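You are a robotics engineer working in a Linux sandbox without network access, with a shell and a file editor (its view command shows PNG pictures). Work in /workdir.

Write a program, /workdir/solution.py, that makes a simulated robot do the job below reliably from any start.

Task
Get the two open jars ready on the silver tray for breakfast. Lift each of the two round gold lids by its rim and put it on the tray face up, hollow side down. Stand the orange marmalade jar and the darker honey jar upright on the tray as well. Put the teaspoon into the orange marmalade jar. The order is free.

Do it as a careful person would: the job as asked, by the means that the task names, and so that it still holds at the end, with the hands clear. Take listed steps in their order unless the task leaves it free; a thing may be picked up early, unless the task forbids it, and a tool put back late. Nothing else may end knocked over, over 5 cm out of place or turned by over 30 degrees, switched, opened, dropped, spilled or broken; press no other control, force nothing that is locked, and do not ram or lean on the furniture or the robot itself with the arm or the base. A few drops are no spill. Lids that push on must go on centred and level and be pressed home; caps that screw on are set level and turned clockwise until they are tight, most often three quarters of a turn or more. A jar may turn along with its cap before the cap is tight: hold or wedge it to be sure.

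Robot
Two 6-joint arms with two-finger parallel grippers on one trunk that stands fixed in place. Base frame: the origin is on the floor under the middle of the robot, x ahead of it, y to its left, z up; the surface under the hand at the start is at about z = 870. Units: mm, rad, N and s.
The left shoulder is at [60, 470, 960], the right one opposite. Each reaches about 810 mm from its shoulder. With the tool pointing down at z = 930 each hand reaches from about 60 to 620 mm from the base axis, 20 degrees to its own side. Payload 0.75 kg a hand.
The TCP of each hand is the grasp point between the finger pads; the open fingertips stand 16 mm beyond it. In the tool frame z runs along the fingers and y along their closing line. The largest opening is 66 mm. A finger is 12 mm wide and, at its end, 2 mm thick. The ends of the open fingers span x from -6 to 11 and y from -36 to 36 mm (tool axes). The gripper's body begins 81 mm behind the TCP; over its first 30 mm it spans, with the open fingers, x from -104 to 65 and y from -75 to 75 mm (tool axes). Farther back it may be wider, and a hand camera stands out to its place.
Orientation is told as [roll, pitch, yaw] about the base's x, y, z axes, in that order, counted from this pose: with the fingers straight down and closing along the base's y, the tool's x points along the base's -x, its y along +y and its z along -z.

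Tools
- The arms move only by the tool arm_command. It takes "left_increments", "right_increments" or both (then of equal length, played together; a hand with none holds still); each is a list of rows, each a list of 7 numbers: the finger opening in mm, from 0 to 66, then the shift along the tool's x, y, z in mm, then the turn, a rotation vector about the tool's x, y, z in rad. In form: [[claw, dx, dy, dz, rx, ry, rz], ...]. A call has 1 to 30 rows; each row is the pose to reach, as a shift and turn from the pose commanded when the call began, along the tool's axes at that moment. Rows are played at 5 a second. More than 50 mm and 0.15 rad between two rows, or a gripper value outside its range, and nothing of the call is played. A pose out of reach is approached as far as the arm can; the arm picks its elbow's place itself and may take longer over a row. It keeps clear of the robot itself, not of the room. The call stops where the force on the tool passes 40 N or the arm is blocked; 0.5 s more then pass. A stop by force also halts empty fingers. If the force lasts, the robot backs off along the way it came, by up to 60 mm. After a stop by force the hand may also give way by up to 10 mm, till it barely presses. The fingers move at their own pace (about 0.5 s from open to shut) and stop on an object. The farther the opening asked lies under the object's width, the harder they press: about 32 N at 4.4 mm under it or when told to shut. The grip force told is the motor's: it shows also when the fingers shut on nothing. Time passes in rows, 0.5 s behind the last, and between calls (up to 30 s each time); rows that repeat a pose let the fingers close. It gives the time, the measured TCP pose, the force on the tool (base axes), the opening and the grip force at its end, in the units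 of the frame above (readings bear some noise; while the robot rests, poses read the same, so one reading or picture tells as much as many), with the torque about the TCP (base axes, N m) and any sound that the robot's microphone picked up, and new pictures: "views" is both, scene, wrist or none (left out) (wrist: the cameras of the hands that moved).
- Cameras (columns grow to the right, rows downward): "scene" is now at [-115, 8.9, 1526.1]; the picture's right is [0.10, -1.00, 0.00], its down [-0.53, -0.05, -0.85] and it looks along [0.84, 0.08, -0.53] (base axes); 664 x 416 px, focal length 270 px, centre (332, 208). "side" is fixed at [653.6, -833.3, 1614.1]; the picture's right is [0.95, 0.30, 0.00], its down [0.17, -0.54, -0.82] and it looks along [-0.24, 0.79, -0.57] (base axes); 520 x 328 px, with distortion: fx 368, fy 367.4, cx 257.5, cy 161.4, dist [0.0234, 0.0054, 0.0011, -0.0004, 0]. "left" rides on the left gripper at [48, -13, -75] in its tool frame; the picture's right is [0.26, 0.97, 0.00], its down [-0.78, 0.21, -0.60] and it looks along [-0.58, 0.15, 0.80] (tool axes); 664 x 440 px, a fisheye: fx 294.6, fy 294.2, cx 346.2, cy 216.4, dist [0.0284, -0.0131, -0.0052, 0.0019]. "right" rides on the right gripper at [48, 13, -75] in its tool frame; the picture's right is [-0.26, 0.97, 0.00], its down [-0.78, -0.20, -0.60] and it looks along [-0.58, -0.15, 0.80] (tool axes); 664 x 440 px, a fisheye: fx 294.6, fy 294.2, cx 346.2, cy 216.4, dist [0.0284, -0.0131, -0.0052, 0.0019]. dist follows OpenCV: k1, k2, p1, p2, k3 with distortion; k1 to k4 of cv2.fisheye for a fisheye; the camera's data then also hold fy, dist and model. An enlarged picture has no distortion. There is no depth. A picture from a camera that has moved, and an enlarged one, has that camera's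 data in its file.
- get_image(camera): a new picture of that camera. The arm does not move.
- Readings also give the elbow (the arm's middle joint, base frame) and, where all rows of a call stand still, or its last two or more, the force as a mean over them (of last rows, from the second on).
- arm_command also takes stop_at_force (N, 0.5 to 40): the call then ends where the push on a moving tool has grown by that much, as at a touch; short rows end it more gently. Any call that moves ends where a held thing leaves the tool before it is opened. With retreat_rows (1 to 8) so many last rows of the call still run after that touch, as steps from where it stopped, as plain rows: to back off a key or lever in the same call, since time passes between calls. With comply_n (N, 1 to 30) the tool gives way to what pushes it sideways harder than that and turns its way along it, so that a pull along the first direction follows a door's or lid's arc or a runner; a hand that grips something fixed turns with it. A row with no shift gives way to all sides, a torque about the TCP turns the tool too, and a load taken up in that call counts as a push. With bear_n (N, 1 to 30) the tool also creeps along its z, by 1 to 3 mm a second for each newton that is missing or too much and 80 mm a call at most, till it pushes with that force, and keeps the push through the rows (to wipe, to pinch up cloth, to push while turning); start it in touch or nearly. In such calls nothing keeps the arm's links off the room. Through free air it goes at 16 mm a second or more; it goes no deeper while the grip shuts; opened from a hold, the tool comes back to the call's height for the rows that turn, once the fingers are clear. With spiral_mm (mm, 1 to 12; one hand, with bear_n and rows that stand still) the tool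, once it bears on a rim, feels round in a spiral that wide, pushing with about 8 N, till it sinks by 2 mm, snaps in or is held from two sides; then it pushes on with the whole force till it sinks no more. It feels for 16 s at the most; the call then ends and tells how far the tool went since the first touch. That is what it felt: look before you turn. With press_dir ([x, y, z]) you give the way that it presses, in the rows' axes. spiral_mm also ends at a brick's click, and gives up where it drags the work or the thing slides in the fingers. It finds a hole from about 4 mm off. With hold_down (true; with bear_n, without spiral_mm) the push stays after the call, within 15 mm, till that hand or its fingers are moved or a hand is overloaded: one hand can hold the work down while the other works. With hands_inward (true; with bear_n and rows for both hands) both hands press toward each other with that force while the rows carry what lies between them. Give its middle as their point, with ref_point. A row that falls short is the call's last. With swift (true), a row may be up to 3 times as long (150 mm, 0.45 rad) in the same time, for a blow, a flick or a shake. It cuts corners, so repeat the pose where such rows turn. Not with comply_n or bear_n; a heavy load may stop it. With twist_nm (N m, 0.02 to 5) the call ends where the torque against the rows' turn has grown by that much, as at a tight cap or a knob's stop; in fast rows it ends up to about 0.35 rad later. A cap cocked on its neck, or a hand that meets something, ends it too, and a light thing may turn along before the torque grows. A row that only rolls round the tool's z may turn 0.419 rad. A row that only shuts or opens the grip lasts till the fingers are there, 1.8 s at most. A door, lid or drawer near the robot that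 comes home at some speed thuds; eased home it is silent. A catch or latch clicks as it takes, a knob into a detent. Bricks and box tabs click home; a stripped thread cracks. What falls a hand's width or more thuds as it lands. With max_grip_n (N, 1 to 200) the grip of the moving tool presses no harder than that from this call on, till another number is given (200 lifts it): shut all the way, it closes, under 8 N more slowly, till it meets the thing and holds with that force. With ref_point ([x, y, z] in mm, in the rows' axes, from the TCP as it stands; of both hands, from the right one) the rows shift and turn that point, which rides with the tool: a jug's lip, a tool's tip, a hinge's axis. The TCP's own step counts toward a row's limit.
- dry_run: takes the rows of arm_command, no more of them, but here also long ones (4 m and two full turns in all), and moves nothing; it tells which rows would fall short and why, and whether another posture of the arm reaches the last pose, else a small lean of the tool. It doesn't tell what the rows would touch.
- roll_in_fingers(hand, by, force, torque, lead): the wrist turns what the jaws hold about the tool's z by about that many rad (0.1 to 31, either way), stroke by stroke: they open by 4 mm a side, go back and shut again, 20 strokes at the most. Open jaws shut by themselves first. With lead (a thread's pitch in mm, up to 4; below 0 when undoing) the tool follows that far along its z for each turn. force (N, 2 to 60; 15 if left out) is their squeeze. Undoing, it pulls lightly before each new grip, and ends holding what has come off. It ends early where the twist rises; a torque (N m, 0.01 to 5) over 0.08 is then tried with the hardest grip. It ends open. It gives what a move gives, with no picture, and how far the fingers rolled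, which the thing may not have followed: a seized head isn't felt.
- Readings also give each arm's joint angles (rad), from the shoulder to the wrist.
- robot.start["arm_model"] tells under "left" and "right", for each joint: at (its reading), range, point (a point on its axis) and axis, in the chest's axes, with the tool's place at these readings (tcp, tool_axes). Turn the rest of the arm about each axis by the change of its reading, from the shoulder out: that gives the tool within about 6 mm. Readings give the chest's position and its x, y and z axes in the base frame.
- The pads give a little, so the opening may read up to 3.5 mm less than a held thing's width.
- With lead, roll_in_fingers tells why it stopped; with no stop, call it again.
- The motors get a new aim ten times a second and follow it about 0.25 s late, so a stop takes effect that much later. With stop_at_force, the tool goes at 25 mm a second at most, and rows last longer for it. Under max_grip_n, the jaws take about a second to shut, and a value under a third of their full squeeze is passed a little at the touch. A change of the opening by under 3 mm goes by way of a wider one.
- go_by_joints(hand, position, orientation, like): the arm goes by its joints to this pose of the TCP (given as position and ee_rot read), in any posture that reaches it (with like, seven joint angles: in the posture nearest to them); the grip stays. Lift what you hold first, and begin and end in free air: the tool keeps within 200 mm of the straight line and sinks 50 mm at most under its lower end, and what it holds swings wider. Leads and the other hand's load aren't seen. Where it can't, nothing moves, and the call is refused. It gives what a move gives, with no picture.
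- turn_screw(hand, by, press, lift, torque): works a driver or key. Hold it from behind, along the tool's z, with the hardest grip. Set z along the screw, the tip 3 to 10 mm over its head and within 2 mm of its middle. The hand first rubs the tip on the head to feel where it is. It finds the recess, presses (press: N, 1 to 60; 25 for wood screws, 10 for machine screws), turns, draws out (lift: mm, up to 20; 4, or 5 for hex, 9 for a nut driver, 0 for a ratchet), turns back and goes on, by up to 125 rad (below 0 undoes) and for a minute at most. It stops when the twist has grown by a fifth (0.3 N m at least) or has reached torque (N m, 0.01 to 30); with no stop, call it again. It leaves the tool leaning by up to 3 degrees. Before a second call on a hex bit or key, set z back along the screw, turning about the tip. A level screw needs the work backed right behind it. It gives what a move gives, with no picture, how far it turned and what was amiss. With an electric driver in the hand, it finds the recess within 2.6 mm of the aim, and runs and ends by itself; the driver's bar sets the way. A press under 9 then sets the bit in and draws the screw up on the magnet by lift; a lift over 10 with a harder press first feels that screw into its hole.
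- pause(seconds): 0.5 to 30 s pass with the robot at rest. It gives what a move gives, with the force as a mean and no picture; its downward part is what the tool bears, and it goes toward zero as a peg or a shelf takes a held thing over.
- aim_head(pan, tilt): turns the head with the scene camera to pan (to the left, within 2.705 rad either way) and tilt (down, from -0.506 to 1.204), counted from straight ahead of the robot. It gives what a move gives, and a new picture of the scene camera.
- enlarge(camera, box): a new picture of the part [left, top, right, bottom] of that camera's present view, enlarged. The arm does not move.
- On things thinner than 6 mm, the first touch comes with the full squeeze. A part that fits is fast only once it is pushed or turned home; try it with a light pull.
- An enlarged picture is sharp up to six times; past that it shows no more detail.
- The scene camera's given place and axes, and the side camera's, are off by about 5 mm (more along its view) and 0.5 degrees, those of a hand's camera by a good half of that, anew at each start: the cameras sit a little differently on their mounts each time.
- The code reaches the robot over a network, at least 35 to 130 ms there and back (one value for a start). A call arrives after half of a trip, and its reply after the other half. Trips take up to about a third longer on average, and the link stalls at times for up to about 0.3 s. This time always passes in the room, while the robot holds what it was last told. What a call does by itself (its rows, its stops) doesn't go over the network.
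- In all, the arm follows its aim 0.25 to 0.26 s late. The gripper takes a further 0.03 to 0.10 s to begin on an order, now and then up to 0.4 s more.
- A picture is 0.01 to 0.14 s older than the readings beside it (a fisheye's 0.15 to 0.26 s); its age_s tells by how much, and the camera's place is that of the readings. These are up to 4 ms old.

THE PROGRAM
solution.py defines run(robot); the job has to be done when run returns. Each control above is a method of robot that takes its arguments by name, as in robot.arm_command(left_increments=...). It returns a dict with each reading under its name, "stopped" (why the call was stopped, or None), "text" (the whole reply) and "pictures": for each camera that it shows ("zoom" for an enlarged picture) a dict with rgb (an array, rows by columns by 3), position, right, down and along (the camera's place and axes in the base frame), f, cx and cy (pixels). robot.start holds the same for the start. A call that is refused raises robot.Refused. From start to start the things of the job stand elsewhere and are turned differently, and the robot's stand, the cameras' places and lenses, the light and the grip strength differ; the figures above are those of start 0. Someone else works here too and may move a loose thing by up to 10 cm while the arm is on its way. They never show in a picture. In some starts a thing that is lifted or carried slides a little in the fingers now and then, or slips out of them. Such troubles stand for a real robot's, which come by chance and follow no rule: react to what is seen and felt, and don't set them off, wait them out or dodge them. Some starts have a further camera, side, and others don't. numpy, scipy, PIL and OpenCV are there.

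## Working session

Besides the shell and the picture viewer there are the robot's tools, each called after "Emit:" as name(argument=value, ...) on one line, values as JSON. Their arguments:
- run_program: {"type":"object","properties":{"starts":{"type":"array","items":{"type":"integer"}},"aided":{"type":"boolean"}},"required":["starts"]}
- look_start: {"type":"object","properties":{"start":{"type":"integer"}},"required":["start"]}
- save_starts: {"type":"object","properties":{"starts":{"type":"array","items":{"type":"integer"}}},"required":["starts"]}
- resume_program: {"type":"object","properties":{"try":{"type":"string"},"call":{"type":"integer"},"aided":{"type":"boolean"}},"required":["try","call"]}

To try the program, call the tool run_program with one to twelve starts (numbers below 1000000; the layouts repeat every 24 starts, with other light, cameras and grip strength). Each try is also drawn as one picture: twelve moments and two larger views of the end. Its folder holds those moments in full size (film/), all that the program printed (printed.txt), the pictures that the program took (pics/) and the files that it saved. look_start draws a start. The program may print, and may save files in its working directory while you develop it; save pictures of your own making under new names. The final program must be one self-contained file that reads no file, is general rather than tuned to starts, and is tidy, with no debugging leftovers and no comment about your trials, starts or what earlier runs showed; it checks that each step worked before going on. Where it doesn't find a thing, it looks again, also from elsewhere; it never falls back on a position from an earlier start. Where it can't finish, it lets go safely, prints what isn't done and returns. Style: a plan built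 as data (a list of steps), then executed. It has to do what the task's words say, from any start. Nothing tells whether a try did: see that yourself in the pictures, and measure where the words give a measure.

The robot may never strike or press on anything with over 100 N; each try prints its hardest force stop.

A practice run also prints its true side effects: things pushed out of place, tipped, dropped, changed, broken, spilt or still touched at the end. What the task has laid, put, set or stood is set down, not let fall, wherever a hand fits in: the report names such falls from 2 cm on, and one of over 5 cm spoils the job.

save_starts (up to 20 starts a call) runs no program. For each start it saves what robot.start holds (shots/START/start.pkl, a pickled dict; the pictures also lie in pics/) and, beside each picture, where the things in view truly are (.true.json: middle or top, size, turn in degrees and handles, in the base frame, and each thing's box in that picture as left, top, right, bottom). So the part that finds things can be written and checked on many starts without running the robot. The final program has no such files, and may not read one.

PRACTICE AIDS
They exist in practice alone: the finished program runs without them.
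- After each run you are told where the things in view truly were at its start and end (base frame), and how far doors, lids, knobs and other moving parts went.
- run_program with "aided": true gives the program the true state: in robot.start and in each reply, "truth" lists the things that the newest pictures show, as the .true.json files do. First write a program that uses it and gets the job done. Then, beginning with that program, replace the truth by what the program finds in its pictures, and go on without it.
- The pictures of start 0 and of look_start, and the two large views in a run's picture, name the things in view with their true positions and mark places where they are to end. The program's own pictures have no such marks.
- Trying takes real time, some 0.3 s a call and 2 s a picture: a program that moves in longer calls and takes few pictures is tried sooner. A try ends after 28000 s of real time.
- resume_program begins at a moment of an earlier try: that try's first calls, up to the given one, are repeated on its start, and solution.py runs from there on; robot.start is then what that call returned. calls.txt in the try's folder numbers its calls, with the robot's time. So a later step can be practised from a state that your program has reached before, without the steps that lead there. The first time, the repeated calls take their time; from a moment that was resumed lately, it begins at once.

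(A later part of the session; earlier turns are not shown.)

```bash
cd /workdir && cat src/d_shapes.py src/e_find.py
```

```text
# ---------------------------------------------------------------- the shapes of things

def along(line, spacing):
    """Evenly spaced points on a polyline."""
    lengths = np.r_[0, np.cumsum(np.linalg.norm(np.diff(line, axis=0), axis=1))]
    places = np.arange(spacing / 2, lengths[-1], spacing)
    return np.stack([np.interp(places, lengths, column) for column in line.T], axis=1)


class Round:
    """A solid of revolution, given by (radius, height) from its foot to its top."""

    def __init__(self, profile):
        self.profile = np.array([(0, profile[0][1]), *profile, (0, profile[-1][1])], float)
        self.radius, self.height = self.profile.max(axis=0)
        self.rings = np.vstack([along(self.profile[1:-1], 2.0), profile])
        core = grid((AHEAD, 0.6 * self.radius, 0.3 * self.radius), (LEFT, 0.6 * self.radius, 0.6 * self.radius))
        self.core = np.vstack([core + UP * part * self.height for part in (0.2, 0.45, 0.7)])

    def outline(self, pose, eye):
        seen_from = pose.local(eye)
        low, high = self.profile[:-1], self.profile[1:]
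        outward, upward = (high - low)[:, 1], (low - high)[:, 0]
        facing = outward * low[:, 0] + upward * (low[:, 1] - seen_from[2])
        grazing = np.arccos(np.clip(facing / np.maximum(outward * np.hypot(*seen_from[:2]), 1e-6), -1, 1))
        path = np.vstack([np.linspace((*corner, a), (*corner, b), 16)
                          for corner, a, b in zip(high, grazing, grazing[1:])])
        radius, height, angle = path.T
        half = np.stack([radius * np.cos(angle), radius * np.sin(angle), height], axis=1)
        line = along(np.vstack([half, half[::-1] * [1, -1, 1]]), 2.0) @ about_z(heading(seen_from)).T
        rays = line - seen_from
        crossing = (self.rings[:, 1] - seen_from[2]) / np.where(np.abs(rays[:, 2:]) < 1e-3, 1e-3, rays[:, 2:])
        off_axis = np.linalg.norm(seen_from[:2] + crossing[..., None] * rays[:, None, :2], axis=2)
        free = (off_axis > self.rings[:, 0] - 0.3).all(axis=1)
        tangents = np.roll(line, -1, axis=0) - np.roll(line, 1, axis=0)
        return curve_outline(pose.place(line[free]), tangents[free] @ pose.axes.T, eye)


def spoon_pattern():
    """Points on the teaspoon (weights above 0) and round it (below 0); x runs toward the bowl."""
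    way, half, height = np.array([(-70, 3, 2), (-66, 4.7, 2), (-35, 4, 2), (-15, 3.3, 5), (5, 2.7, 9), (18, 2.6, 11),
                                  (28, 9.5, 10), (43, 14.5, 9), (58, 12.3, 10), (70, 2, 11)]).T
    x = np.arange(-68.0, 69.0, 4.0)
    half, z = np.interp(x, way, half), np.interp(x, way, height)
    on = np.vstack([np.stack([x, part * half, z], axis=1) for part in (-0.7, 0, 0.7)])
    beside = np.vstack([np.stack([x, side * (half + 6), z], axis=1) for side in (-1, 1)])
    beyond = np.array([(side * end, y, 6.5 + 4.5 * side) for side in (-1, 1) for end in (74, 77, 80) for y in (-3, 3)])
    off = np.vstack([beside, beyond])
    return np.vstack([on, off]), np.r_[np.full(len(on), 1 / len(on)), np.full(len(off), -1 / len(off))]


def tray_pattern():
    """Points on the tray's rim (weights above 0) and to both sides of it (below 0)."""
    corners = np.array([(1, 1), (-1, 1), (-1, -1), (1, -1), (1, 1)])
    rims = [along(np.c_[corners * (TRAY_HALF - inset), np.full(5, 3)], 20.0) for inset in (0, 12, 38, -24)]
    weights = [np.full(len(rim), sign * 0.5 / len(rim)) for rim, sign in zip(rims, (1, 1, -1, -1))]
    return np.vstack(rims), np.concatenate(weights)


TRAY_HALF, TRAY_HEIGHT, TRAY_WALL, TRAY_FLOOR = np.array([195.0, 135.0]), 18.0, 17.0, 4.0
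TRAY_PATTERN, SPOON_PATTERN = tray_pattern(), spoon_pattern()
NECK, BOWL, TIP = np.array([(20.0, 0, 9), (43, 0, 9), (70, 0, 11)])
CUP_SHAPE = Round([(27, 0), (39, 138)])
LID_SHAPE = Round([(28.9, 0), (28.9, 12), (28.3, 13.4), (27, 14)])
MARMALADE_SHAPE = Round([(31, 0), (34.5, 2), (36, 6), (36, 69), (34.5, 75), (28, 85), (29, 87), (27.4, 89.5),
                         (27.4, 95), (28, 97), (28, 100), (27, 103)])
HONEY_SHAPE = Round([(30, 0), (33.5, 2), (35, 6), (35, 62), (33.5, 68), (27, 78), (28.2, 80), (26.2, 82.5),
                     (26.2, 88), (26.8, 90), (26.8, 93), (26, 96)])
MARMALADE_FILLING = Round([(31, 3), (34.5, 7), (34.5, 70), (30, 79)])
HONEY_FILLING = Round([(30, 3), (33.5, 7), (33.5, 62), (30, 70)])


def finger_outline(opening):
    """The edges of the two fingertips as the hand's camera sees them."""
    edge = np.array([(11.3, 7.6, 0), (8.3, 0, 16), (-2.0, 0, 16), (-10.5, 2.1, -10)]) + (0, opening / 2, 0)
    parts = np.linspace(0.15, 0.85, 10)[:, None]
    points = np.vstack([a + parts * (b - a) for a, b in zip(edge, edge[1:])])
    tangents = np.repeat(np.diff(edge, axis=0), len(parts), axis=0)
    points, tangents = np.vstack([points, points * [1, -1, 1]]), np.vstack([tangents, tangents * [-1, 1, -1]])
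    return lambda pose, eye: curve_outline(pose.place(points), tangents @ pose.axes.T, eye)


# ---------------------------------------------------------------- telling things from the counter

def balanced(view, centre):
    """The picture with its colours divided by that of the counter around centre."""
    ring = grid(((1, 0, 0), 160, 10), ((0, 1, 0), 160, 10)) + (centre[0], centre[1], TABLE)
    colours = sample(view.rgb, view.pixels(ring)[None])[0]
    light = colours.mean(axis=1)
    plain = (light > 0.6 * np.percentile(light, 95)) & (np.ptp(colours, axis=1) < 0.4 * light)
    return view.rgb / (np.median(colours[plain], axis=0) if plain.any() else np.full(3, 140, np.float32))


def warmth(colours):
    """Near 0 for the counter and for steel, over 0.3 for gold, orange and red."""
    return (colours[..., 0] - colours[..., 2]) / (colours[..., 0] + colours[..., 2] + 0.12)


def edginess(colours):
    """Relative change of colour from pixel to pixel."""
    smooth = blurred(colours, 0.6)
    slope_x, slope_y = slopes(smooth)
    return np.sqrt((slope_x ** 2 + slope_y ** 2).mean(axis=2)) / (0.5 + 0.5 * smooth.mean(axis=2))


def yellowness(colours):
    """Of a warm colour: 0 for red, 1 for yellow."""
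    return (colours[..., 1] - colours[..., 2]) / np.maximum(colours[..., 0] - colours[..., 2], 0.02)


def tinged(colours):
    """Even under glare, a warm colour keeps a tinge."""
    return ramp(warmth(colours), 0.04, 0.1)


def gold(colours):
    return ramp(warmth(colours), 0.08, 0.32) * ramp(yellowness(colours), 0.45, 0.58)


def orange(colours):
    tint = ramp(-np.abs(yellowness(colours) - 0.35), -0.2, -0.13)
    return ramp(warmth(colours), 0.2, 0.35) * tint * ramp(colours[..., 0], 0.42, 0.58)


def amber(colours):
    """Honey looks red, but darker or paler than the cup."""
    unlike_cup = np.maximum(ramp(colours[..., 0], 0.8, 0.6), ramp(warmth(colours), 0.56, 0.5))
    return ramp(warmth(colours), 0.12, 0.25) * ramp(yellowness(colours), 0.3, 0.2) * unlike_cup


def scarlet(colours):
    return ramp(warmth(colours), 0.35, 0.55) * ramp(yellowness(colours), 0.22, 0.14)


def steel_mask(colours):
    """Cutlery mirrors the room in sharp, colourless streaks."""
    streaks = np.maximum(ramp(edginess(colours), 0.03, 0.16), ramp(colours.mean(axis=2), 1.2, 1.5))
    return closed(streaks, 2) * ramp(-warmth(colours), -0.3, -0.15)


def changed(before, after, slack):
    """What the later view shows that the earlier one does not, give or take slack pixels."""
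    old, new = blurred(before.rgb, 1.0), blurred(after.rgb, 1.0)
    old *= np.median((new + 1) / (old + 1), axis=(0, 1))
    excess = np.maximum(cv2.erode(old, disc(slack)) - new, new - cv2.dilate(old, disc(slack))).max(axis=2)
    return closed(ramp(excess / (old.mean(axis=2) + 30), 0.04, 0.15), slack + 1)


def finger_mask(view):
    grey = view.rgb.mean(axis=2)
    return ramp(-grey / np.percentile(grey[60:200, 220:460], 75), -0.95, -0.2)


def past_fingers(view):
    """The part of the picture that the fingers leave free."""
    fingers = ramp(finger_mask(view), 0.6, 0.8) * ramp(-warmth(view.rgb / 255), -0.25, -0.15)
    return 1 - cv2.dilate(fingers, disc(2))


# ---------------------------------------------------------------- finding things

@dataclass(frozen=True, eq=False)
class Kind:
    """A kind of round thing: how it looks and how it is taken."""
    shape: Round
    colour: callable
    cover: float                # the least part of it that shows this colour
    filling: Round = None       # what a glass jar holds
    hold: tuple = (0.0, 0.0)    # the height at which it is gripped, and how far that lies beyond the TCP
    pitches: tuple = ()         # leans of the tool, in degrees, the best first
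    approach: tuple = ()        # stations on the way in, as (back, up) from the grasp
    lift: float = 0.0           # how high it is carried

    @property
    def glass(self):
        return self.filling is not None


LID_WAYS = (9.5, 11.0), (25, 35, 12, 45), ((120, 180), (34, 72), (14, 32), (7, 17)), 36.0
JAR_WAYS = (45, 55, 65, 35, 75), ((150, 120), (100, 60), (55, 30), (33, 18)), 40.0
LID = Kind(LID_SHAPE, gold, 0.65, None, *LID_WAYS)
MARMALADE = Kind(MARMALADE_SHAPE, orange, 0.35, MARMALADE_FILLING, (99.0, 6.0), *JAR_WAYS)
HONEY = Kind(HONEY_SHAPE, amber, 0.26, HONEY_FILLING, (92.0, 6.0), *JAR_WAYS)
CUP = Kind(CUP_SHAPE, scarlet, 0.7)

TRAY, MARMALADE_JAR, LIDS = "tray", "marmalade jar", ("first lid", "second lid")
SPOON, DIPPED_SPOON = "teaspoon", "teaspoon in the jar"
KINDS = {"cup": CUP, MARMALADE_JAR: MARMALADE, "honey jar": HONEY, **dict.fromkeys(LIDS, LID)}
TO_MOVE = tuple(name for name, kind in KINDS.items() if kind.pitches)
WORK_MIDDLE, WORK_HALF = np.array([600.0, 0.0, TABLE]), np.array([360.0, 780.0])


def silhouette(view, points, margin):
    """The part of the picture that these points span, widened by margin mm."""
    hull = cv2.convexHull(np.clip(view.pixels(points), -5000, 5000).round().astype(np.int32))
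    region = cv2.fillConvexPoly(np.zeros(view.rgb.shape[:2], np.float32), hull, 1)
    return cv2.dilate(region, disc(margin * view.scale(points.mean(axis=0))))


def outline_mask(view, colours, kind, at):
    """What has the colour of that kind; glass shows by its sharp edges."""
    if kind.glass:
        return closed(np.maximum(kind.colour(colours), ramp(edginess(colours), 0.02, 0.07)), np.clip(4 * view.scale(at), 2, 4))
    return closed(kind.colour(colours), np.clip(2 * view.scale(at), 1, 3))


def find_round(view, colours, kind):
    """Where a thing of that kind stands, or None. What is hidden counts for less than its colour would."""
    core = kind.shape.core
    tint = blurred(kind.colour(colours) * view.usable + 0.7 * kind.cover * (1 - view.usable), 0.8)
    places = grid((AHEAD, WORK_HALF[0], 8), (LEFT, WORK_HALF[1], 8))
    rough, cover = match(view, tint, (core, np.full(len(core), 1 / len(core))), [upright(WORK_MIDDLE)], places)
    DEBUG.append(round(float(cover),2))
    if cover < kind.cover:
        return None
    mask = closed(ramp(warmth(colours), 0.1, 0.25), 2) if kind.glass else outline_mask(view, colours, kind, rough.at)
    outline, toward = (kind.filling or kind.shape).outline, level(heading(rough.at - view.pose.at))
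    shifts = grid((toward, 12 + 0.45 * kind.shape.height, 3), (np.cross(UP, toward), 24, 3))
    pose = seek(view, mask, outline, rough, shifts, 1.5)[0]
    found = fit(view, mask, outline, pose, pose, pose.at, [8, 8, 0, 0, 0, 0], 4)
    DEBUG.append('/%.2f/%.1f'%(found.support,found.visible))
    return found.pose if kind is CUP or (found.visible > 0.5 and found.support > (0.35 if kind.glass else 0.5)) else None


def sweep(view, mask, pattern, cell, yaws):
    """Poses on the counter at which a flat pattern agrees with the mask, to within a cell, the best first."""
    points, weights = pattern
    x, y = (np.arange(-half, half + 1, cell) for half in WORK_HALF + 100)
    places = WORK_MIDDLE + np.stack([*np.meshgrid(x, y, indexing="ij"), np.zeros((len(x), len(y)))], axis=2)
    layout = sample(mask, view.pixels(places + points[:, 2].mean() * UP))
    half = int(np.linalg.norm(points, axis=1).max() / cell) + 2
    best, best_yaw = np.full(layout.shape, -1.0), np.zeros(layout.shape)
    for yaw in yaws:
        kernel = np.zeros((2 * half + 1,) * 2, np.float32)
        np.add.at(kernel, tuple((half + (points @ about_z(yaw).T)[:, :2] / cell).round().astype(int).T), weights)
        scores = cv2.filter2D(layout, -1, kernel, borderType=cv2.BORDER_CONSTANT)
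        best_yaw[scores > best] = yaw
        best = np.maximum(best, scores)
    while True:
        peak = np.unravel_index(best.argmax(), best.shape)
        yield upright(places[peak], best_yaw[peak])
        best[apart(places, places[peak]) < 80] = -1


def spun(pose, half, step):
    """The pose turned about its own upright by all angles on a grid."""
    return [pose.times(upright((0, 0, 0), angle)) for angle in np.arange(-half, half + step / 2, step)]


def find_tray(view, colours):
    edges = blurred(ramp(edginess(colours), 0.02, 0.08) * view.usable, max(3 * view.scale(WORK_MIDDLE), 0.7))
    rough = next(sweep(view, edges, TRAY_PATTERN, 6, np.radians(np.arange(0, 180, 3))))
    pose, score = match(view, edges, TRAY_PATTERN, spun(rough, 0.04, 0.008), grid((AHEAD, 8, 2), (LEFT, 8, 2)))
    DEBUG.append(round(float(score),2))
    return pose if score > (0.38 if view.model == "fisheye" else 0.3) else None


def is_spoon(view, colours, steel, pose):
    """Unlike an edge, the teaspoon has a wide bowl and an end, and the same light surface all round it."""
    def values(image, points):
        return sample(image, view.pixels(pose.place(points))[None])[0]

    bowl = values(steel, BOWL + grid((AHEAD, 10, 5), (LEFT, 10, 5))).mean()
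    goes_on = min(values(steel, (end, 0, 5) + grid((LEFT, 12, 2))).max() for end in (-88, 88))
    around = values(colours, SPOON_PATTERN[0][SPOON_PATTERN[1] < 0] * (1.08, 1.25, 1)).mean(axis=1)
    plain = (np.abs(around / max(np.median(around), 0.6) - 1) < 0.2).mean()
    DEBUG.append('%.2f/%.2f/%.2f'%(bowl,goes_on,plain))
    return bowl > 0.8 and goes_on < 0.72 and plain > 0.68


def spoons(view, mask, count):
    """That many poses, with their scores, at which the teaspoon might lie."""
    for rough in itertools.islice(sweep(view, mask, SPOON_PATTERN, 2.5, np.radians(np.arange(0, 360, 5))), count):
        poses = spun(rough, 0.09, 0.03) + spun(rough.times(upright((0, 0, 0), np.pi)), 0.09, 0.03)
        yield match(view, mask, SPOON_PATTERN, poses, grid((AHEAD, 10, 2), (LEFT, 10, 2)))


def find_free_spoon(view, colours, tray):
    """The teaspoon, if it lies by itself where the counter is seen steeply enough."""
    steel = blurred(steel_mask(colours), 0.7)
    circle = view.pose.at + (view.pose.at[2] - TABLE) * (1.7 * level(np.arange(0, 6.3, 0.1)) - UP)
    steep = silhouette(view, np.clip(circle, WORK_MIDDLE - [*(WORK_HALF + 40), 0], WORK_MIDDLE + [*WORK_HALF, 0]), 0)
    if tray:
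        corners = np.array([(1, 1, 0), (-1, 1, 0), (-1, -1, 0), (1, -1, 0)])
        outer, inner = (tray.place(corners * [*(TRAY_HALF - inset), 0] + 8 * UP) for inset in (-10, 26))
        steep *= 1 - silhouette(view, outer, 0) + silhouette(view, inner, 0)
    return next((pose for pose, score in spoons(view, steel * view.usable * steep, 8)
                 if score > 0.52 and is_spoon(view, colours, steel, pose)), None)


def find_fallen_spoon(view, colours, earlier):
    """The teaspoon wherever it lies, if it was not there in the earlier view."""
    pose, score = next(spoons(view, blurred(steel_mask(colours) * changed(earlier, view, 1) * view.usable, 0.7), 1))
    DEBUG.append('F%.2f'%score)
    return pose if score > 0.3 else None


def handle_shows(view, earlier, jar):
    """Whether a thin stick stands out of the jar that was not there in the earlier view."""
    news, toward = changed(earlier, view, 1), level(heading(jar.at - view.pose.at))
    across, heights = np.cross(UP, toward), np.arange(-8.0, 9.0, 2.0)[:, None]
    middles = jar.at + 132 * UP + grid((across, 36, 1.5), (toward, 30, 5))
    sticks = np.vstack([middles[:, None] + heights * (UP + lean * across) for lean in np.arange(-0.5, 0.6, 0.1)])
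    left, middle, right = (sample(news, view.pixels(sticks + side * across)) for side in (10, 0, -10))
    score = (middle - np.maximum(left, right)).mean(axis=1).max()
    DEBUG.append('H%.2f'%score)
    return score > 0.35


def search(view, before_dips):
    """The poses of the things that this view shows; before_dips are the head's views from before each dip."""
    colours, view, scene = balanced(view, WORK_MIDDLE), copy.copy(view), {}
    for name, kind in KINDS.items():
        scene[name] = find_round(view, colours, kind)
        if scene[name]:
            view.usable = view.usable * (1 - silhouette(view, kind.shape.outline(scene[name], view.pose.at)[0], 8))
    scene[TRAY] = find_tray(view, colours)
    scene[SPOON] = find_free_spoon(view, colours, scene[TRAY])
    earlier = [other for other in before_dips if other.pose.gap(view.pose)[1] < 0.005]
    if earlier and not scene[SPOON]:
        if scene[MARMALADE_JAR] and handle_shows(view, earlier[-1], scene[MARMALADE_JAR]):
            scene[DIPPED_SPOON] = scene[MARMALADE_JAR]
        else:
            scene[SPOON] = find_fallen_spoon(view, colours, earlier[0])
    return {name: pose for name, pose in scene.items() if pose}


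def alike(scene, other):
    """Whether the two scenes have the same things of the job in the same places."""
    names = (set(scene) | set(other)) & {TRAY, SPOON, *TO_MOVE}
    return all(name in scene and name in other and apart(scene[name].at, other[name].at) < 20 for name in names)


def named_like(seen, scene):
    """What was seen, with the two lids named as in the scene."""
    other = dict(zip(LIDS, LIDS[::-1]))
    swapped = {other.get(name, name): pose for name, pose in seen.items()}
    return max((seen, swapped), key=lambda one: sum(max(150 - apart(one[name].at, scene[name].at), 0)
                                                    for name in LIDS if name in one and name in scene))


def completed(scene, seen):
    """The scene plus what only another view has shown, set right by the nearest thing that both have."""
    seen = named_like(seen, scene)
    shared = [name for name in seen if name in scene and apart(seen[name].at, scene[name].at) < 80]
    added = {}
    for name in set(seen) - set(scene):
        mark = min(shared, key=lambda other: apart(seen[other].at, seen[name].at), default=None)
        added[name] = seen[name].shifted(scene[mark].at - seen[mark].at) if mark else seen[name]
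    taken = [pose.at for name, pose in scene.items() if name in KINDS]
    return scene | {name: pose for name, pose in added.items()
                    if name not in KINDS or all(apart(pose.at, at) > 45 for at in taken)}
```

```bash
cd /workdir && cat src/f_plan.py src/g_hand.py
```

```text
# ---------------------------------------------------------------- the plan

@dataclass(frozen=True, eq=False)
class Step:
    """One hand takes one thing and sets it down at spot; the teaspoon goes into the marmalade."""
    name: str
    hand: str
    pitch: float
    skew: float = 0.0           # of the tool from the arm's plane
    draw: float = 0.0           # how far a distant jar is drawn in before it is lifted
    spot: np.ndarray = None
    side: float = 0.0           # the way that the wrist twists for the teaspoon
    pinch: float = -51.0        # where the teaspoon is held, from its middle toward the bowl

    def doubt(self, failed):
        """A cost for having failed in a like way before; endless if the thing has failed too often."""
        tried = [step for step in failed if step.name == self.name]
        similar = [step for step in tried if (step.hand, step.draw) == (self.hand, self.draw)]
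        same = [step for step in similar if (step.pitch, step.skew, step.pinch) == (self.pitch, self.skew, self.pinch)]
        return 0.8 * len(similar) ** 2 + 1.5 * len(same) if len(tried) < MOST_FAILURES else np.inf


MOST_FAILURES, MOST_TWIST, DRAWS = 6, 2.97, (0, 30, 60, 90)
LOOKING_PITCH, DIP_PITCH = np.radians([45, 76])
FINGERTIPS = np.array([3.0, 0.0, 16.0])
JAR_FLOOR, MOUTH, OVER_JAR = 6.0, MARMALADE_SHAPE.height, 140.0
SPOON_PITCHES, SPOON_PINCHES = {0: 0, 8: 2, -8: 3, 16: 8}, {-51: 0, -38: 2, -25: 4, -12: 7, 0: 12}    # each with its cost
HEAD = np.array([-120.0, 0.0, 1505.0])


def hand_points(opening):
    """Points on the outside of a hand, in the tool frame."""
    fingers = [(3 + front * (6 + 0.3 * back), side * (opening / 2 + 3 + 0.35 * back), 16 - back)
               for back in (0, 20, 45, 70) for front in (-1, 1) for side in (-1, 1)]
    rail = itertools.product((-30, 30), (-75, -38, 0, 38, 75), (-81, -111))
    brackets = itertools.product((-104, -67, 65), (-35, 0, 35), (-81, -111))
    wrist = [45 * level(angle) - back * UP for angle in np.arange(6) * np.pi / 3 for back in (150, 200)]
    return np.array([*fingers, *rail, *brackets, *wrist], float)


OPEN_HAND, NARROW_HAND = hand_points(OPEN), hand_points(NARROW)


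def grasp_pose(step, foot, back=0.0, up=0.0):
    """The tool pose that holds a round thing, or a station on the way to it."""
    height, depth = KINDS[step.name].hold
    centre, axis = foot.place(height * UP), foot.axes[:, 2]
    yaw = bearing(step.hand, centre) + step.skew
    pitch = min(step.pitch, LOOKING_PITCH) if back > 40 else step.pitch
    axes = tool_axes(yaw, pitch - np.arctan2(axis @ level(yaw), axis[2]))
    axes = axes @ about_z(np.arctan((axis @ axes[:, 1]) / (axis @ axes[:, 0])))
    return Pose(centre - depth * axes[:, 2] - back * level(yaw) + up * UP, axes)


def lifted(step, pose, height):
    """Lids go straight up, jars by the elbow alone."""
    return raised(step.hand, pose, height) if KINDS[step.name].glass else pose.shifted(height * UP)


def drawn_in(step, pose):
    return pose.shifted(-step.draw * level(bearing(step.hand, pose.at)))


def handle_pose(step, spoon, up=0.0):
    """The tool pose that has the spoon's handle between the fingertips and its bowl in the camera's view."""
    point = spoon.place(step.pinch * AHEAD)
    plane = bearing(step.hand, point)
    twist = step.side + wrap(plane - heading(spoon.axes[:, 0]) - step.side)
    axes = tool_axes(plane - np.clip(twist, -MOST_TWIST, MOST_TWIST), step.pitch)
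    pose = Pose(point + up * UP - axes @ FINGERTIPS, axes)
    return within_reach(step.hand, pose) if up > 40 else pose


def spoon_in_hand(step, droop=0.0):
    """The spoon in the tool frame, when its bowl has sunk by droop since it was pinched."""
    axes = FINGERS_DOWN @ about_y(step.pitch + droop)
    return Pose(FINGERTIPS - step.pinch * axes[:, 0], axes)


def dip_pose(step, in_hand, point):
    """The tool pose, fingers nearly level and camera on top, that brings in_hand (tool frame) to point."""
    at = point
    for _ in range(4):
        axes = tool_axes(bearing(step.hand, at), DIP_PITCH, step.side * MOST_TWIST)
        at = point - axes @ in_hand
    return Pose(at, axes)


def tray_margin(tray, points):
    """How far the points lie inside the tray's flat floor."""
    return (TRAY_HALF - TRAY_WALL - np.abs(tray.local(points)[..., :2])).min(axis=-1)


def on_tray(scene, name):
    return tray_margin(scene[TRAY], scene[name].at) > KINDS[name].shape.radius - 5


def room(points, scene, *without, upward=1.0):
    """How far each set of points (the last axis but one) stays from the things; height counts upward times."""
    least = np.full(points.shape[:-2], 100.0)
    for name in set(scene) - set(without):
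        if name == TRAY:
            aside, top = np.abs(tray_margin(scene[TRAY], points) + TRAY_WALL / 2) - TRAY_WALL / 2, TRAY_HEIGHT
        elif name == SPOON:
            x, y, _ = np.moveaxis(scene[SPOON].local(points), -1, 0)
            aside, top = np.hypot(np.maximum(np.abs(x) - 55, 0), y) - 15, 14.0
        elif name == DIPPED_SPOON:
            aside, top = apart(points, scene[name].at) - 32, 145.0
        else:
            aside, top = apart(points, scene[name].at) - KINDS[name].shape.radius, KINDS[name].shape.height
        least = np.minimum(least, np.maximum(aside, upward * (points[..., 2] - TABLE - top)).min(axis=-1))
    return least


def shortfall(value, ample, least):
    """A cost that is 0 where value is ample, rises to 9 where it is the least allowed, and is endless below."""
    return np.where(value < least, np.inf, 9 * (np.maximum(ample - value, 0) / (ample - least)) ** 2)


def cheapest(ways):
    return min(ways, key=lambda way: way[0])


def strain(hand, wrists, loaded=False):
    """The cost of reaching so far with the wrist (the last axis but one runs over its places)."""
    spare = 597 - np.linalg.norm(wrists - SHOULDER[hand], axis=-1).max(axis=-1)
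    return shortfall(spare, 60, 22 * loaded)


def carried(hand, points, foot, spots):
    """Points that ride with a thing, once it has been taken from foot to each of the spots."""
    turns = turn((bearing(hand, spots) - bearing(hand, foot))[:, None] * UP)
    return spots[:, None] + (points - foot) @ turns.transpose(0, 2, 1)


def body_points(step, foot):
    """Points on the hand and the thing: on the way in, and as the thing is carried."""
    kind = KINDS[step.name]
    ring = foot.place(kind.shape.radius * level(np.arange(12) * np.pi / 6))
    poses = [grasp_pose(step, foot, *station) for station in ((0, 0), *kind.approach[1:3])]
    held = np.vstack([poses[0].place(OPEN_HAND), ring, [foot.at]])
    return np.vstack([held, *(pose.place(OPEN_HAND) for pose in poses[1:])]), held + lifted(step, poses[0], kind.lift).at - poses[0].at


def wrist_points(step, foot):
    grasp = grasp_pose(step, foot)
    return np.array([pose.place(WRIST) for pose in (grasp, lifted(step, grasp, KINDS[step.name].lift))])


def taking_cost(step, scene):
    foot = scene[step.name]
    hand = np.vstack([grasp_pose(step, foot, *at).place(OPEN_HAND) for at in ((0, 0), *KINDS[step.name].approach[1:])])
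    cost = shortfall(room(hand, scene, step.name), 22, 0)
    cost += strain(step.hand, wrist_points(step, drawn_in(step, foot)), KINDS[step.name].glass)
    if step.draw:
        swept = np.vstack([body_points(step, foot.toward(drawn_in(step, foot), part))[0] for part in (0.4, 0.7, 1)])
        cost += 5 + step.draw / 25 + strain(step.hand, wrist_points(step, foot)[:1])
        cost += shortfall(room(swept, scene, step.name), 25, 8)
    return float(cost + 5 * abs(step.skew))


def with_enough_draw(step, scene, foot):
    """The step with a longer draw, if the jar turns out to stand at foot, too far off to be carried inward."""
    shoulder = SHOULDER[step.hand]
    if KINDS[step.name].glass and apart(step.spot, shoulder) < apart(scene[step.name].at, shoulder) - step.draw - 20:
        for longer in (replace(step, draw=draw) for draw in DRAWS if draw >= step.draw):
            if not overtaxed(step.hand, grasp_pose(step, drawn_in(longer, foot))) and np.isfinite(taking_cost(longer, scene)):
                return longer
    return step


def placing_costs(step, scene, spots):
    """The cost of carrying the step's thing from where it is to each of the spots."""
    foot, hand = drawn_in(step, scene[step.name]), step.hand
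    glass = KINDS[step.name].glass
    costs = strain(hand, carried(hand, wrist_points(step, foot), foot.at, spots), glass) + 0.003 * apart(spots, foot.at)
    if glass and overtaxed(hand, grasp_pose(step, foot)):
        costs[apart(spots, SHOULDER[hand]) < apart(foot.at, SHOULDER[hand])] = np.inf
    fine = np.isfinite(costs)
    if fine.any():
        standing, flying = body_points(step, foot)
        gap = room(carried(hand, standing, foot.at, spots[fine]), scene, step.name, TRAY)
        gap = np.minimum(gap, room(carried(hand, standing, foot.at, spots[fine]), {TRAY: scene[TRAY]}) + 10)
        for part in np.linspace(0.1, 1, 11):
            midway = carried(hand, flying - TRAY_FLOOR * UP, foot.at, between(hand, foot.at, spots[fine], part))
            gap = np.minimum(gap, room(midway, scene, step.name, TRAY, upward=2.0) + 4 * (part < 0.3))
        costs[fine] += shortfall(gap, 36, 10)
    return costs


def spoon_ways(hand, scene):
    """The steps by which that hand could take the spoon, with their costs."""
    spoon, ways = scene[SPOON], []
    for (pitch, pitch_cost), (pinch, pinch_cost) in itertools.product(SPOON_PITCHES.items(), SPOON_PINCHES.items()):
        side = np.copysign(1, wrap(bearing(hand, spoon.place(pinch * AHEAD)) - heading(spoon.axes[:, 0])))
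        step = Step(SPOON, hand, np.radians(pitch), side=side, pinch=pinch)
        pose = handle_pose(step, spoon)
        cost = strain(hand, pose.place([WRIST])) + shortfall(room(pose.place(NARROW_HAND), scene, SPOON), 20, -2)
        ways.append((pitch_cost + pinch_cost + float(cost), step))
    return ways


def dipping_points(hand, part, spots):
    """Where these points of the hand get to as it puts the spoon into a jar at each of the spots."""
    foot = SHOULDER[hand] * [1, 1, 0] + [650, 0, TABLE]
    steps = [Step(SPOON, hand, 0.0, side=side) for side in (-1, 1)]
    poses = [dip_pose(step, spoon_in_hand(step).place(TIP), foot + height * UP) for step in steps for height in (JAR_FLOOR, OVER_JAR)]
    return carried(hand, np.vstack([pose.place(part) for pose in poses]), foot, spots)


def dipping_costs(hand, scene, spots):
    gap = room(dipping_points(hand, OPEN_HAND, spots), scene, SPOON, MARMALADE_JAR)
    return strain(hand, dipping_points(hand, WRIST, spots)) + shortfall(gap, 25, 3)


def best_dip(scene, failed=()):
    dips = {hand: dipping_costs(hand, scene, scene[MARMALADE_JAR].at[None])[0] for hand in HANDS}
    return cheapest((cost + step.doubt(failed) + dips[hand], step) for hand in HANDS for cost, step in spoon_ways(hand, scene))


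def settled(scene):
    """The scene without what is still to be moved onto the tray."""
    return {name: pose for name, pose in scene.items() if name not in TO_MOVE or on_tray(scene, name)}


def spoon_costs(hand, name, scene, spots):
    """What it would cost that hand to fetch the spoon and to dip it, with the named thing at each of the spots."""
    rest = {other: pose for other, pose in settled(scene).items() if other != name}
    fetching, step = cheapest(spoon_ways(hand, {other: pose for other, pose in rest.items() if other not in TO_MOVE}))
    points, dipping = handle_pose(step, scene[SPOON]).place(NARROW_HAND), np.zeros(len(spots))
    if name == MARMALADE_JAR:
        dipping += dipping_costs(hand, rest, spots)
    elif MARMALADE_JAR in rest:
        dipping += dipping_costs(hand, {}, rest[MARMALADE_JAR].at[None])
        points = np.vstack([points, dipping_points(hand, OPEN_HAND, rest[MARMALADE_JAR].at[None])[0]])
    gap = room(points - (spots - WORK_MIDDLE)[:, None], {name: upright(WORK_MIDDLE)})
    return fetching + shortfall(gap, 25, 3), dipping


def tray_spots(name, scene):
    """Spots on the tray and their costs: off the rim, in the head's sight, and handy for dealing with the spoon."""
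    kind, tray = KINDS[name], scene[TRAY]
    spots = tray.place(grid((AHEAD, TRAY_HALF[0], 14), (LEFT, TRAY_HALF[1], 14)))
    costs = shortfall(tray_margin(tray, spots) - kind.shape.radius, 30, 10)
    spots, costs = spots[np.isfinite(costs)], costs[np.isfinite(costs)]
    costs += 0.004 * (130 + (spots - tray.at) @ AHEAD * (-1 if kind.glass else 1))
    behind = level(heading(tray.at - HEAD))
    for other in set(TO_MOVE) & set(settled(scene)) - {name}:
        offsets = scene[other].at - spots
        depth = np.clip(offsets @ behind, -115 * KINDS[other].glass, 115 * kind.glass)
        costs += 4 * ramp(np.linalg.norm(offsets - depth[:, None] * behind, axis=1), 85, 45)
    if SPOON in scene:
        fetching, dipping = np.stack([spoon_costs(hand, name, scene, spots) for hand in HANDS], axis=1)
        extra = np.minimum((fetching + dipping).min(axis=0), 40) + 0.1 * np.minimum(dipping.max(axis=0), 10)
        costs += extra if kind is MARMALADE else extra - extra.min()
    return spots, costs


def counter_spots(name, scene, next_hand):
    """Spots beside the tray where one hand can leave a thing for the other, and their costs."""
    spots = np.array([565.0, 0.0, TABLE]) + grid((AHEAD, 200, 40), (LEFT, 320, 40))
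    spots = spots[tray_margin(scene[TRAY], spots) < -TRAY_WALL - KINDS[name].shape.radius - 15]
    return spots, 11 + (np.maximum(apart(spots, SHOULDER[next_hand]) - 580, 0) / 50) ** 2


def ways_to_move(name, scene, failed, hand, spots, spot_costs):
    """The cheapest steps, with their costs, that take the thing to one of the spots, no two of them close."""
    kind, ways = KINDS[name], []
    for draw, skew, (rank, pitch) in itertools.product(DRAWS if kind.glass else (0,), (0.0, 0.5, -0.5), enumerate(kind.pitches)):
        step = Step(name, hand, np.radians(pitch), skew, draw)
        if not draw or overtaxed(hand, grasp_pose(step, scene[name])) or any(other.name == name for other in failed):
            cost = 0.4 * rank + step.doubt(failed) + taking_cost(step, scene)
            if cost + spot_costs.min() < min((way[0] for way in ways), default=np.inf) + 1:
                costs = cost + spot_costs + placing_costs(step, scene, spots)
                ways += [(costs[k], step, spots[k]) for k in np.flatnonzero(np.isfinite(costs))]
    chosen = []
    for cost, step, spot in sorted(ways, key=lambda way: way[0]):
        if len(chosen) < 4 and all(apart(spot, other.spot) > 55 for _, other in chosen):
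            chosen.append((cost, replace(step, spot=spot)))
    return chosen


def ways_to_do(name, scene, failed):
    hands = [hand for hand in HANDS if apart(scene[name].at, SHOULDER[hand]) < 800]
    spots = tray_spots(name, scene)
    ways = [way for hand in hands for way in ways_to_move(name, scene, failed, hand, *spots)]
    if min((cost for cost, _ in ways), default=np.inf) > 11:
        for hand, other in (HANDS, HANDS[::-1]):
            if hand in hands and apart(scene[name].at, SHOULDER[other]) > 680:
                ways += ways_to_move(name, scene, failed, hand, *counter_spots(name, scene, other))[:2]
    return ways


def best_order(scene, things, dips, failed, first=frozenset()):
    """The cheapest steps that were found for these things, as (cost, steps, things left out).

    A beam search over the order and the spots: a part of a plan is judged by its own cost
    and by what the rest would cost at best.
    """
    least = {name: 0.0 if on_tray(scene, name) else min([cost for cost, _ in ways_to_do(name, scene, failed)] + [15.0])
             for name in things}
    beam, endings = [(0.0, [], scene, things)], []
    while beam:
        grown = []
        for total, steps, now, left in beam:
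            cost, dip = best_dip(now, failed) if dips and on_tray(now, MARMALADE_JAR) else (np.inf, None)
            undone = {name for name in left if not on_tray(now, name)}
            endings.append((total + 200 * len(undone) + min(cost, 190), steps + [dip] * bool(np.isfinite(cost)), undone))
            for name in sorted(left & first or left):
                if sum(step.name == name for step in steps) < 2:
                    for cost, step in ways_to_do(name, now, failed):
                        then = now | {name: upright(step.spot)}
                        rest = left - {name} if on_tray(then, name) else left
                        outlook = total + cost + sum(2.0 if other == name else least[other] for other in rest)
                        grown.append((outlook, (total + cost, steps + [step], then, rest)))
        beam = []
        for _, entry in sorted(grown, key=lambda pair: pair[0]):
            rivals = [now for _, _, now, left in beam if left == entry[3]]
            if len(beam) < 10 and len(rivals) < 4 and not any(alike(entry[2], now) for now in rivals):
                beam.append(entry)
    return cheapest(endings)


def make_plan(scene, to_do, failed):
    """A list of steps that does as many of these things as can be done, the spoon last.

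    What is left out at first is then tried before all else, or with the things on the tray making way for it.
    """
    dips = SPOON in to_do and MARMALADE_JAR in scene
    things, all_things = frozenset(to_do) - {SPOON}, frozenset(TO_MOVE) & set(scene)
    if dips and best_dip(settled(scene) | {MARMALADE_JAR: scene[MARMALADE_JAR]})[0] > 15:
        things = all_things
    plans = [best_order(scene, things, dips, failed)]
    left_out = plans[0][2]
    if left_out:
        plans.append(best_order(scene, things, dips, failed, first=left_out))
    if left_out and things != all_things:
        plans.append(best_order(scene, all_things, dips, failed))
    return cheapest(plans)[1]

# ---------------------------------------------------------------- a hand with its camera

class Hand(Arm):
    """An arm and its camera. What the camera shows is told in the frame of the arm's own readings."""

    def __init__(self, robot, hand):
        super().__init__(robot, hand)
        self.mount, self.mount_support = None, 0.0
        self.look(robot.start)

    def look(self, reply=None):
        view = View((reply or self.robot.get_image(camera=self.hand))["pictures"][self.hand])
        view.pose = self.pose.holding(view.pose)
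        if self.opening == OPEN and self.mount_support < 0.99:
            self.find_mount(view)
        view.pose = self.pose.times(self.mount or view.pose)
        return view

    def find_mount(self, view):
        """Works out where the camera truly sits from where it sees the fingertips."""
        mask, outline, tool = finger_mask(view), finger_outline(OPEN), upright((0, 0, 0))
        start = seek(view, mask, outline, tool, grid((AHEAD, 10, 1), (LEFT, 10, 1), (UP, 9, 3)), 2)[0]
        found = fit(view, mask, outline, start, tool, view.pose.at, [3, 3, 3, 0.005, 0.005, 0.005], 5)
        if found.support > max(self.mount_support, 0.9):
            self.mount, self.mount_support = found.pose.holding(view.pose), found.support

    def look_around(self):
        """Views of the counter from three places high over its front edge."""
        views = []
        for outward in (0.0, -0.4, -0.8):
            self.swing(resting(self.hand, outward))
            views.append(self.look())
        self.park()
        return views

    def sight(self, name, expected, span):
        """The pose of a round thing that is expected within span of that pose."""
        kind, view = KINDS[name], self.look()
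        colours = balanced(view, expected.at)
        mask = outline_mask(view, colours, kind, expected.at)
        view.usable = view.usable * silhouette(view, expected.place(380 * level(np.arange(0, 6.3, 0.05))), 0)
        toward = level(heading(expected.at - view.pose.at))
        shifts = grid((toward, span, 3), (np.cross(UP, toward), span + 9, 3), (UP, min(span, 21), 3))
        start = seek(view, mask, kind.shape.outline, expected, shifts, 3)[0]
        spread = np.repeat([10, 0.06], 3) * min(span / 18, 1)
        found = fit(view, mask, kind.shape.outline, start, expected, self.pose.at, spread, 8, 1.0 * kind.glass)
        core = view.pixels(found.pose.place(kind.shape.core))[None]
        cover = sample(np.maximum(kind.colour(colours), 0.3 * tinged(colours)), core).sum() / max(sample(view.usable, core).sum(), 1)
        LOG('sight', name, view, found, cover, self, expected)
        if found.support < (0.4 if span < 18 else 0.55 if cover > 0.6 * kind.cover else 0.8):
            raise Trouble(f"the {self.hand} hand does not see the {name} where it was")
        return found.pose

    def sight_spoon(self, expected, span, rise):
        """The pose of the spoon on the counter, expected within span and rise of that pose."""
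        view = self.look()
        mask = steel_mask(balanced(view, expected.at))
        shifts = grid((AHEAD, span, 3), (LEFT, span, 3), (UP, rise, 6))
        pose = match(view, blurred(mask, 2.5), SPOON_PATTERN, spun(expected, 0.12, 0.06), shifts)[0]
        shifts = grid((AHEAD, 4, 1), (LEFT, 4, 1), (UP, min(rise, 4), 2))
        pose, score = match(view, blurred(mask, 1.2), SPOON_PATTERN, spun(pose, 0.045, 0.015), shifts)
        LOG('spoon', view, pose, score, self, expected)
        if score < (0.4 if span < 18 else 0.3):
            raise Trouble(f"the {self.hand} hand does not see the teaspoon where it was")
        return pose

    def sight_held_spoon(self, step, empty):
        """The spoon in the tool frame; empty is the view from the same pose without it.

        A narrow grip tells that the handle has turned on its edge; then it cannot droop, and the fingers hide it.
        """
        if self.width < 2.6:
            return spoon_in_hand(step, -0.04)
        view = self.look()
        mask = blurred((2 * changed(empty, view, 3) - 0.4) * past_fingers(empty), 1.0)
        found = []
        for droop in np.radians(np.arange(-3, 22, 1.5)):
            pose = self.pose.times(spoon_in_hand(step, droop))
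            pose, score = match(view, mask, SPOON_PATTERN, [pose], grid((pose.axes[:, 0], 15, 3), (pose.axes[:, 1], 2, 1)))
            found.append((score - 0.5 * abs(droop - 0.03), self.pose.holding(pose)))
        score, held = max(found, key=lambda pair: pair[0])
        LOG('pair', empty, view, self, held, score)
        if score < 0.35:
            raise Trouble(f"the {self.hand} hand does not see how it holds the teaspoon")
        return held

    def check_marmalade_below(self, empty, jar):
        """The marmalade has to show between the fingers; empty is a view that tells where they hide it."""
        view = self.look()
        surface = jar.place(22 * level(np.arange(0, 6.3, 0.4)) + 72 * UP)
        region = silhouette(view, surface, 0) * past_fingers(empty) * view.usable
        share = ((tinged(balanced(view, jar.at)) * region).sum() + 100) / (region.sum() + 100)
        LOG('below', view, surface, share, region.sum())
        if share < 0.25:
            raise Trouble("the marmalade jar is not under the teaspoon")

    def holds(self, name):
        least, most = (0.8, 14) if name == SPOON else (46, 63.5)
        return self.opening == 0 and least < self.width < most

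    def check_hold(self, name):
        if not self.holds(name):
            raise Trouble(f"the {name} is not in the {self.hand} hand")
```

```bash
cd /workdir && cat src/h_do.py
```

```text
# ---------------------------------------------------------------- the steps

def take(hand, step, foot):
    """Closes in on a round thing by sight and grips it; returns its pose."""
    spans = 36, 9, 12 if step.pitch > LOOKING_PITCH else 6
    for station, span, within in zip(KINDS[step.name].approach[1:], spans, (14, 5, 3)):
        for _ in range(3):
            hand.go(grasp_pose(step, foot, *station))
            foot = hand.sight(step.name, foot, span)
            if hand.pose.gap(grasp_pose(step, foot, *station))[0] < within:
                break
    hand.go(grasp_pose(step, foot), 6.0)
    LOG('at', 'grasp', hand, grasp_pose(step, foot))
    hand.relax()
    hand.grip(0.0)
    LOG('at', 'gripped', hand, grasp_pose(step, foot))
    hand.check_hold(step.name)
    return foot


def carry(hand, step, foot, spot):
    """Lifts the gripped thing from foot and brings it over the spot."""
    kind = KINDS[step.name]
    grasp = Pose(hand.pose.at, grasp_pose(step, foot).axes)
    if step.draw:
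        hand.load = 0.4
        hand.go(drawn_in(step, grasp), 3.0)
        LOG('at', 'drawn', hand, drawn_in(step, grasp))
    hand.load = float(kind.glass)
    for height, stride in ((9, 2.5), (kind.lift, 8.0)):
        hand.rise(grasp.shifted(height * UP), stride)
        hand.check_hold(step.name)
    LOG('at', 'lifted', hand, lifted(step, grasp, kind.lift))
    LOG('look', hand, 'lifted')
    swing = (bearing(hand.hand, spot) - bearing(hand.hand, foot.at)) * UP
    over = lifted(step, grasp.turned(swing, foot.at).shifted(spot - foot.at + TRAY_FLOOR * UP), kind.lift - TRAY_FLOOR)
    shoulder = SHOULDER[hand.hand]
    outward = apart(over.at, shoulder) - apart(hand.pose.at, shoulder)
    if kind.glass and overtaxed(hand.hand, drawn_in(step, grasp)) and -20 < outward < 8:
        over = hand.pose.turned(swing, shoulder)
    hand.go(over, 15.0)
    LOG('at', 'carried', hand, over)
    LOG('look', hand, 'carried')
    hand.check_hold(step.name)


def set_down(hand, height):
    """Lowers the hand till what it holds stands; that is due when the TCP is at that height."""
    down = hand.pose.shifted((height - hand.pose.at[2]) * UP)
    hand.rise(down.shifted(12 * UP), 8.0)
    hand.touch_down(down.shifted(12 * UP), 40)
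    LOG('at', 'down', hand, down)
    LOG('look', hand, 'down')


def back_off(hand, opening, stations):
    """Opens the hand that far and takes it out through the stations, given as (back, up); it ends wide open."""
    hand.load = 0.0
    if hand.opening < opening:
        hand.grip(opening)
    start, ahead = hand.pose, level(heading(hand.pose.axes[:, 2]))
    for (back, up), stride in zip(stations, (8.0, 25.0, 25.0)):
        hand.go(within_reach(hand.hand, start.shifted(up * UP - back * ahead)), stride)
        hand.opening = OPEN


def move(hand, step, scene):
    """Takes a jar or a lid to the step's spot, or puts it back if the arm is stopped on the way."""
    approach = KINDS[step.name].approach
    hand.swing(within_reach(hand.hand, grasp_pose(step, scene[step.name], *approach[0])))
    try:
        foot = take(hand, step, scene[step.name])
        grasp = hand.pose
        try:
            carry(hand, with_enough_draw(step, scene, foot), foot, step.spot + foot.at - scene[step.name].at)
        except Stopped:
            if hand.holds(step.name):
                hand.go(lifted(step, grasp, KINDS[step.name].lift), 8.0)
            raise
        finally:
            if hand.holds(step.name):
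                set_down(hand, grasp.at[2] + TRAY_FLOOR)
    finally:
        back_off(hand, OPEN, (approach[3], approach[1], approach[0]))


def take_spoon(hand, step, spoon):
    """Pinches the spoon's handle with the fingertips on the counter; returns the tool pose at which it did."""
    for up, span in ((90, 36), (30, 9)):
        hand.go(handle_pose(step, spoon, up))
        spoon = hand.sight_spoon(spoon, span, 12 if up > 50 else 6)
    hand.opening = NARROW
    hand.go(handle_pose(step, spoon, 14), 10.0)
    hand.touch_down(handle_pose(step, spoon, 14), 40)
    grasp = Pose(hand.pose.at, handle_pose(step, spoon).axes)
    hand.grip(0.0)
    LOG('at', 'spoon gripped', hand, handle_pose(step, spoon))
    hand.go(grasp.shifted(30 * UP), 8.0)
    LOG('look', hand, 'spoon lifted')
    hand.check_hold(SPOON)
    return grasp


def lower_spoon(hand, step, empty, jar):
    """Takes the spoon down the middle of the jar till its tip nears the floor or the fingers near the rim.

    The last look comes while the spoon is still clean: it would drip if it were taken out again.
    """
    held = hand.sight_held_spoon(step, empty)
    for point, height, within in ((TIP, MOUTH + 8, 12), (BOWL, MOUTH, 15), (NECK, JAR_FLOOR + (TIP - NECK)[0], 25)):
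        goal = dip_pose(step, held.place(point), jar.place(height * UP))
        goal = goal.shifted(max(MOUTH + 17 - jar.local(goal.place(FINGERTIPS))[2], 0) * UP)
        for _ in range(2):
            with contextlib.suppress(Stopped):
                hand.go(goal, 10.0)
            LOG('at', 'dip', hand, goal)
            LOG('look', hand, 'dip')
            hand.check_hold(SPOON)
            if hand.pose.gap(goal)[0] < within:
                break
        else:
            raise Trouble("the teaspoon does not go into the jar")
        if height > MOUTH:
            hand.check_marmalade_below(empty, jar)


def rehearse_dip(hand, step, jar):
    """Looks at the jar with the empty hand, last from where it will pass the bowl through the mouth; returns its pose."""
    for point, height, span in ((TIP, OVER_JAR, 36), (BOWL, MOUTH, 12)):
        hand.swing(dip_pose(step, spoon_in_hand(step).place(point), jar.place(height * UP)))
        jar = hand.sight(MARMALADE_JAR, jar, span)
    return upright(jar.place(MOUTH * UP) - MOUTH * UP)


def dip(hand, step, scene):
    """Puts the teaspoon into the marmalade, or back on the counter if that cannot be done."""
    jar = rehearse_dip(hand, step, scene[MARMALADE_JAR])
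    lookout = dip_pose(step, spoon_in_hand(step).place(TIP), jar.place(OVER_JAR * UP))
    hand.go(lookout, 15.0)
    hand.grip(7.5)
    empty = hand.look()
    hand.opening = OPEN
    hand.swing(handle_pose(step, scene[SPOON], 190))
    try:
        grasp = take_spoon(hand, step, scene[SPOON])
        aloft = within_reach(hand.hand, grasp.shifted(190 * UP - step.pinch * scene[SPOON].axes[:, 0]))
        hand.go(aloft)
        hand.check_hold(SPOON)
        hand.swing(lookout)
        try:
            lower_spoon(hand, step, empty, jar)
        except Trouble:
            if hand.holds(SPOON):
                hand.go(lookout, 10.0)
                hand.swing(aloft)
                hand.go(grasp.shifted(8 * UP), 15.0)
                hand.touch_down(grasp.shifted(8 * UP), 24)
            raise
    finally:
        back_off(hand, NARROW, ((0, 55), (0, 160)))
        LOG('look', hand, 'spoon left')


# ---------------------------------------------------------------- the job

JOB = (*TO_MOVE, SPOON)
MOST_STEPS = 18


def head_view(robot, pan):
    """The middle band of the head's picture at twice the size, its two halves matched in exposure."""
    rows, columns = robot.aim_head(pan=pan, tilt=0.76)["pictures"]["scene"]["rgb"].shape[:2]
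    boxes = [[left, rows // 4, left + columns // 2, rows // 4 + rows // 2] for left in (0, columns // 2)]
    halves = [robot.enlarge(camera="scene", box=box)["pictures"]["zoom"] for box in boxes]
    left, right = (half["rgb"] + 1.0 for half in halves)
    return View({**halves[0], "rgb": np.hstack([left, right * np.median(left[:, -2:] / right[:, :2], axis=(0, 1))])})


def views_of_counter(robot, hands):
    for pan in (0.0, 0.35, -0.35):
        yield head_view(robot, pan)
    for hand in hands.values():
        yield from hand.look_around()


def survey(robot, hands, before_dips):
    """Where things are now, and the first view of it; looks from more and more places till all are found."""
    scene, first = {}, None
    for view in views_of_counter(robot, hands):
        scene, first = completed(scene, search(view, before_dips)), first or view
        if all(name in scene or is_done(scene, name) for name in (TRAY, *JOB)):
            break
        LOG('NOTE missing', [name for name in (TRAY, *JOB) if name not in scene])
    return scene, first


def is_done(scene, name):
    if name == SPOON:
        return DIPPED_SPOON in scene
    return name in TO_MOVE and name in scene and TRAY in scene and on_tray(scene, name)


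def run(robot):
    hands = {side: Hand(robot, side) for side in HANDS}
    scene, plan, failed, before_dips = {}, [], [], []
    for steps_left in range(MOST_STEPS, -1, -1):
        step = None
        try:
            for hand in hands.values():
                hand.park()
            seen, view = survey(robot, hands, before_dips)
            expected, scene = scene, named_like(seen, scene)
            LOG('scene', scene)
            to_do = [name for name in JOB if name in scene and not is_done(scene, name)]
            if not (to_do and TRAY in scene and steps_left):
                break
            if not plan or not alike(scene, expected):
                plan = make_plan(scene, to_do, failed)
            if not plan:
                break
            step = plan.pop(0)
            LOG('step', step)
            if not hands[step.hand].mount:
                hands[step.hand].look_around()
            if step.name == SPOON:
                before_dips.append(view)
                dip(hands[step.hand], step, scene)
            else:
                move(hands[step.hand], step, scene)
                scene[step.name] = upright(step.spot)
        except (Trouble, robot.Refused) as trouble:
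            LOG('TROUBLE', trouble)
            plan, failed = [], failed + [step] * bool(step)
    missing = [name + ("" if name in scene else " (not found)") for name in JOB if not is_done(scene, name)]
    print("Not done: " + ", ".join(missing) if missing else "Lids and jars are on the tray, the teaspoon is in the marmalade.")
```

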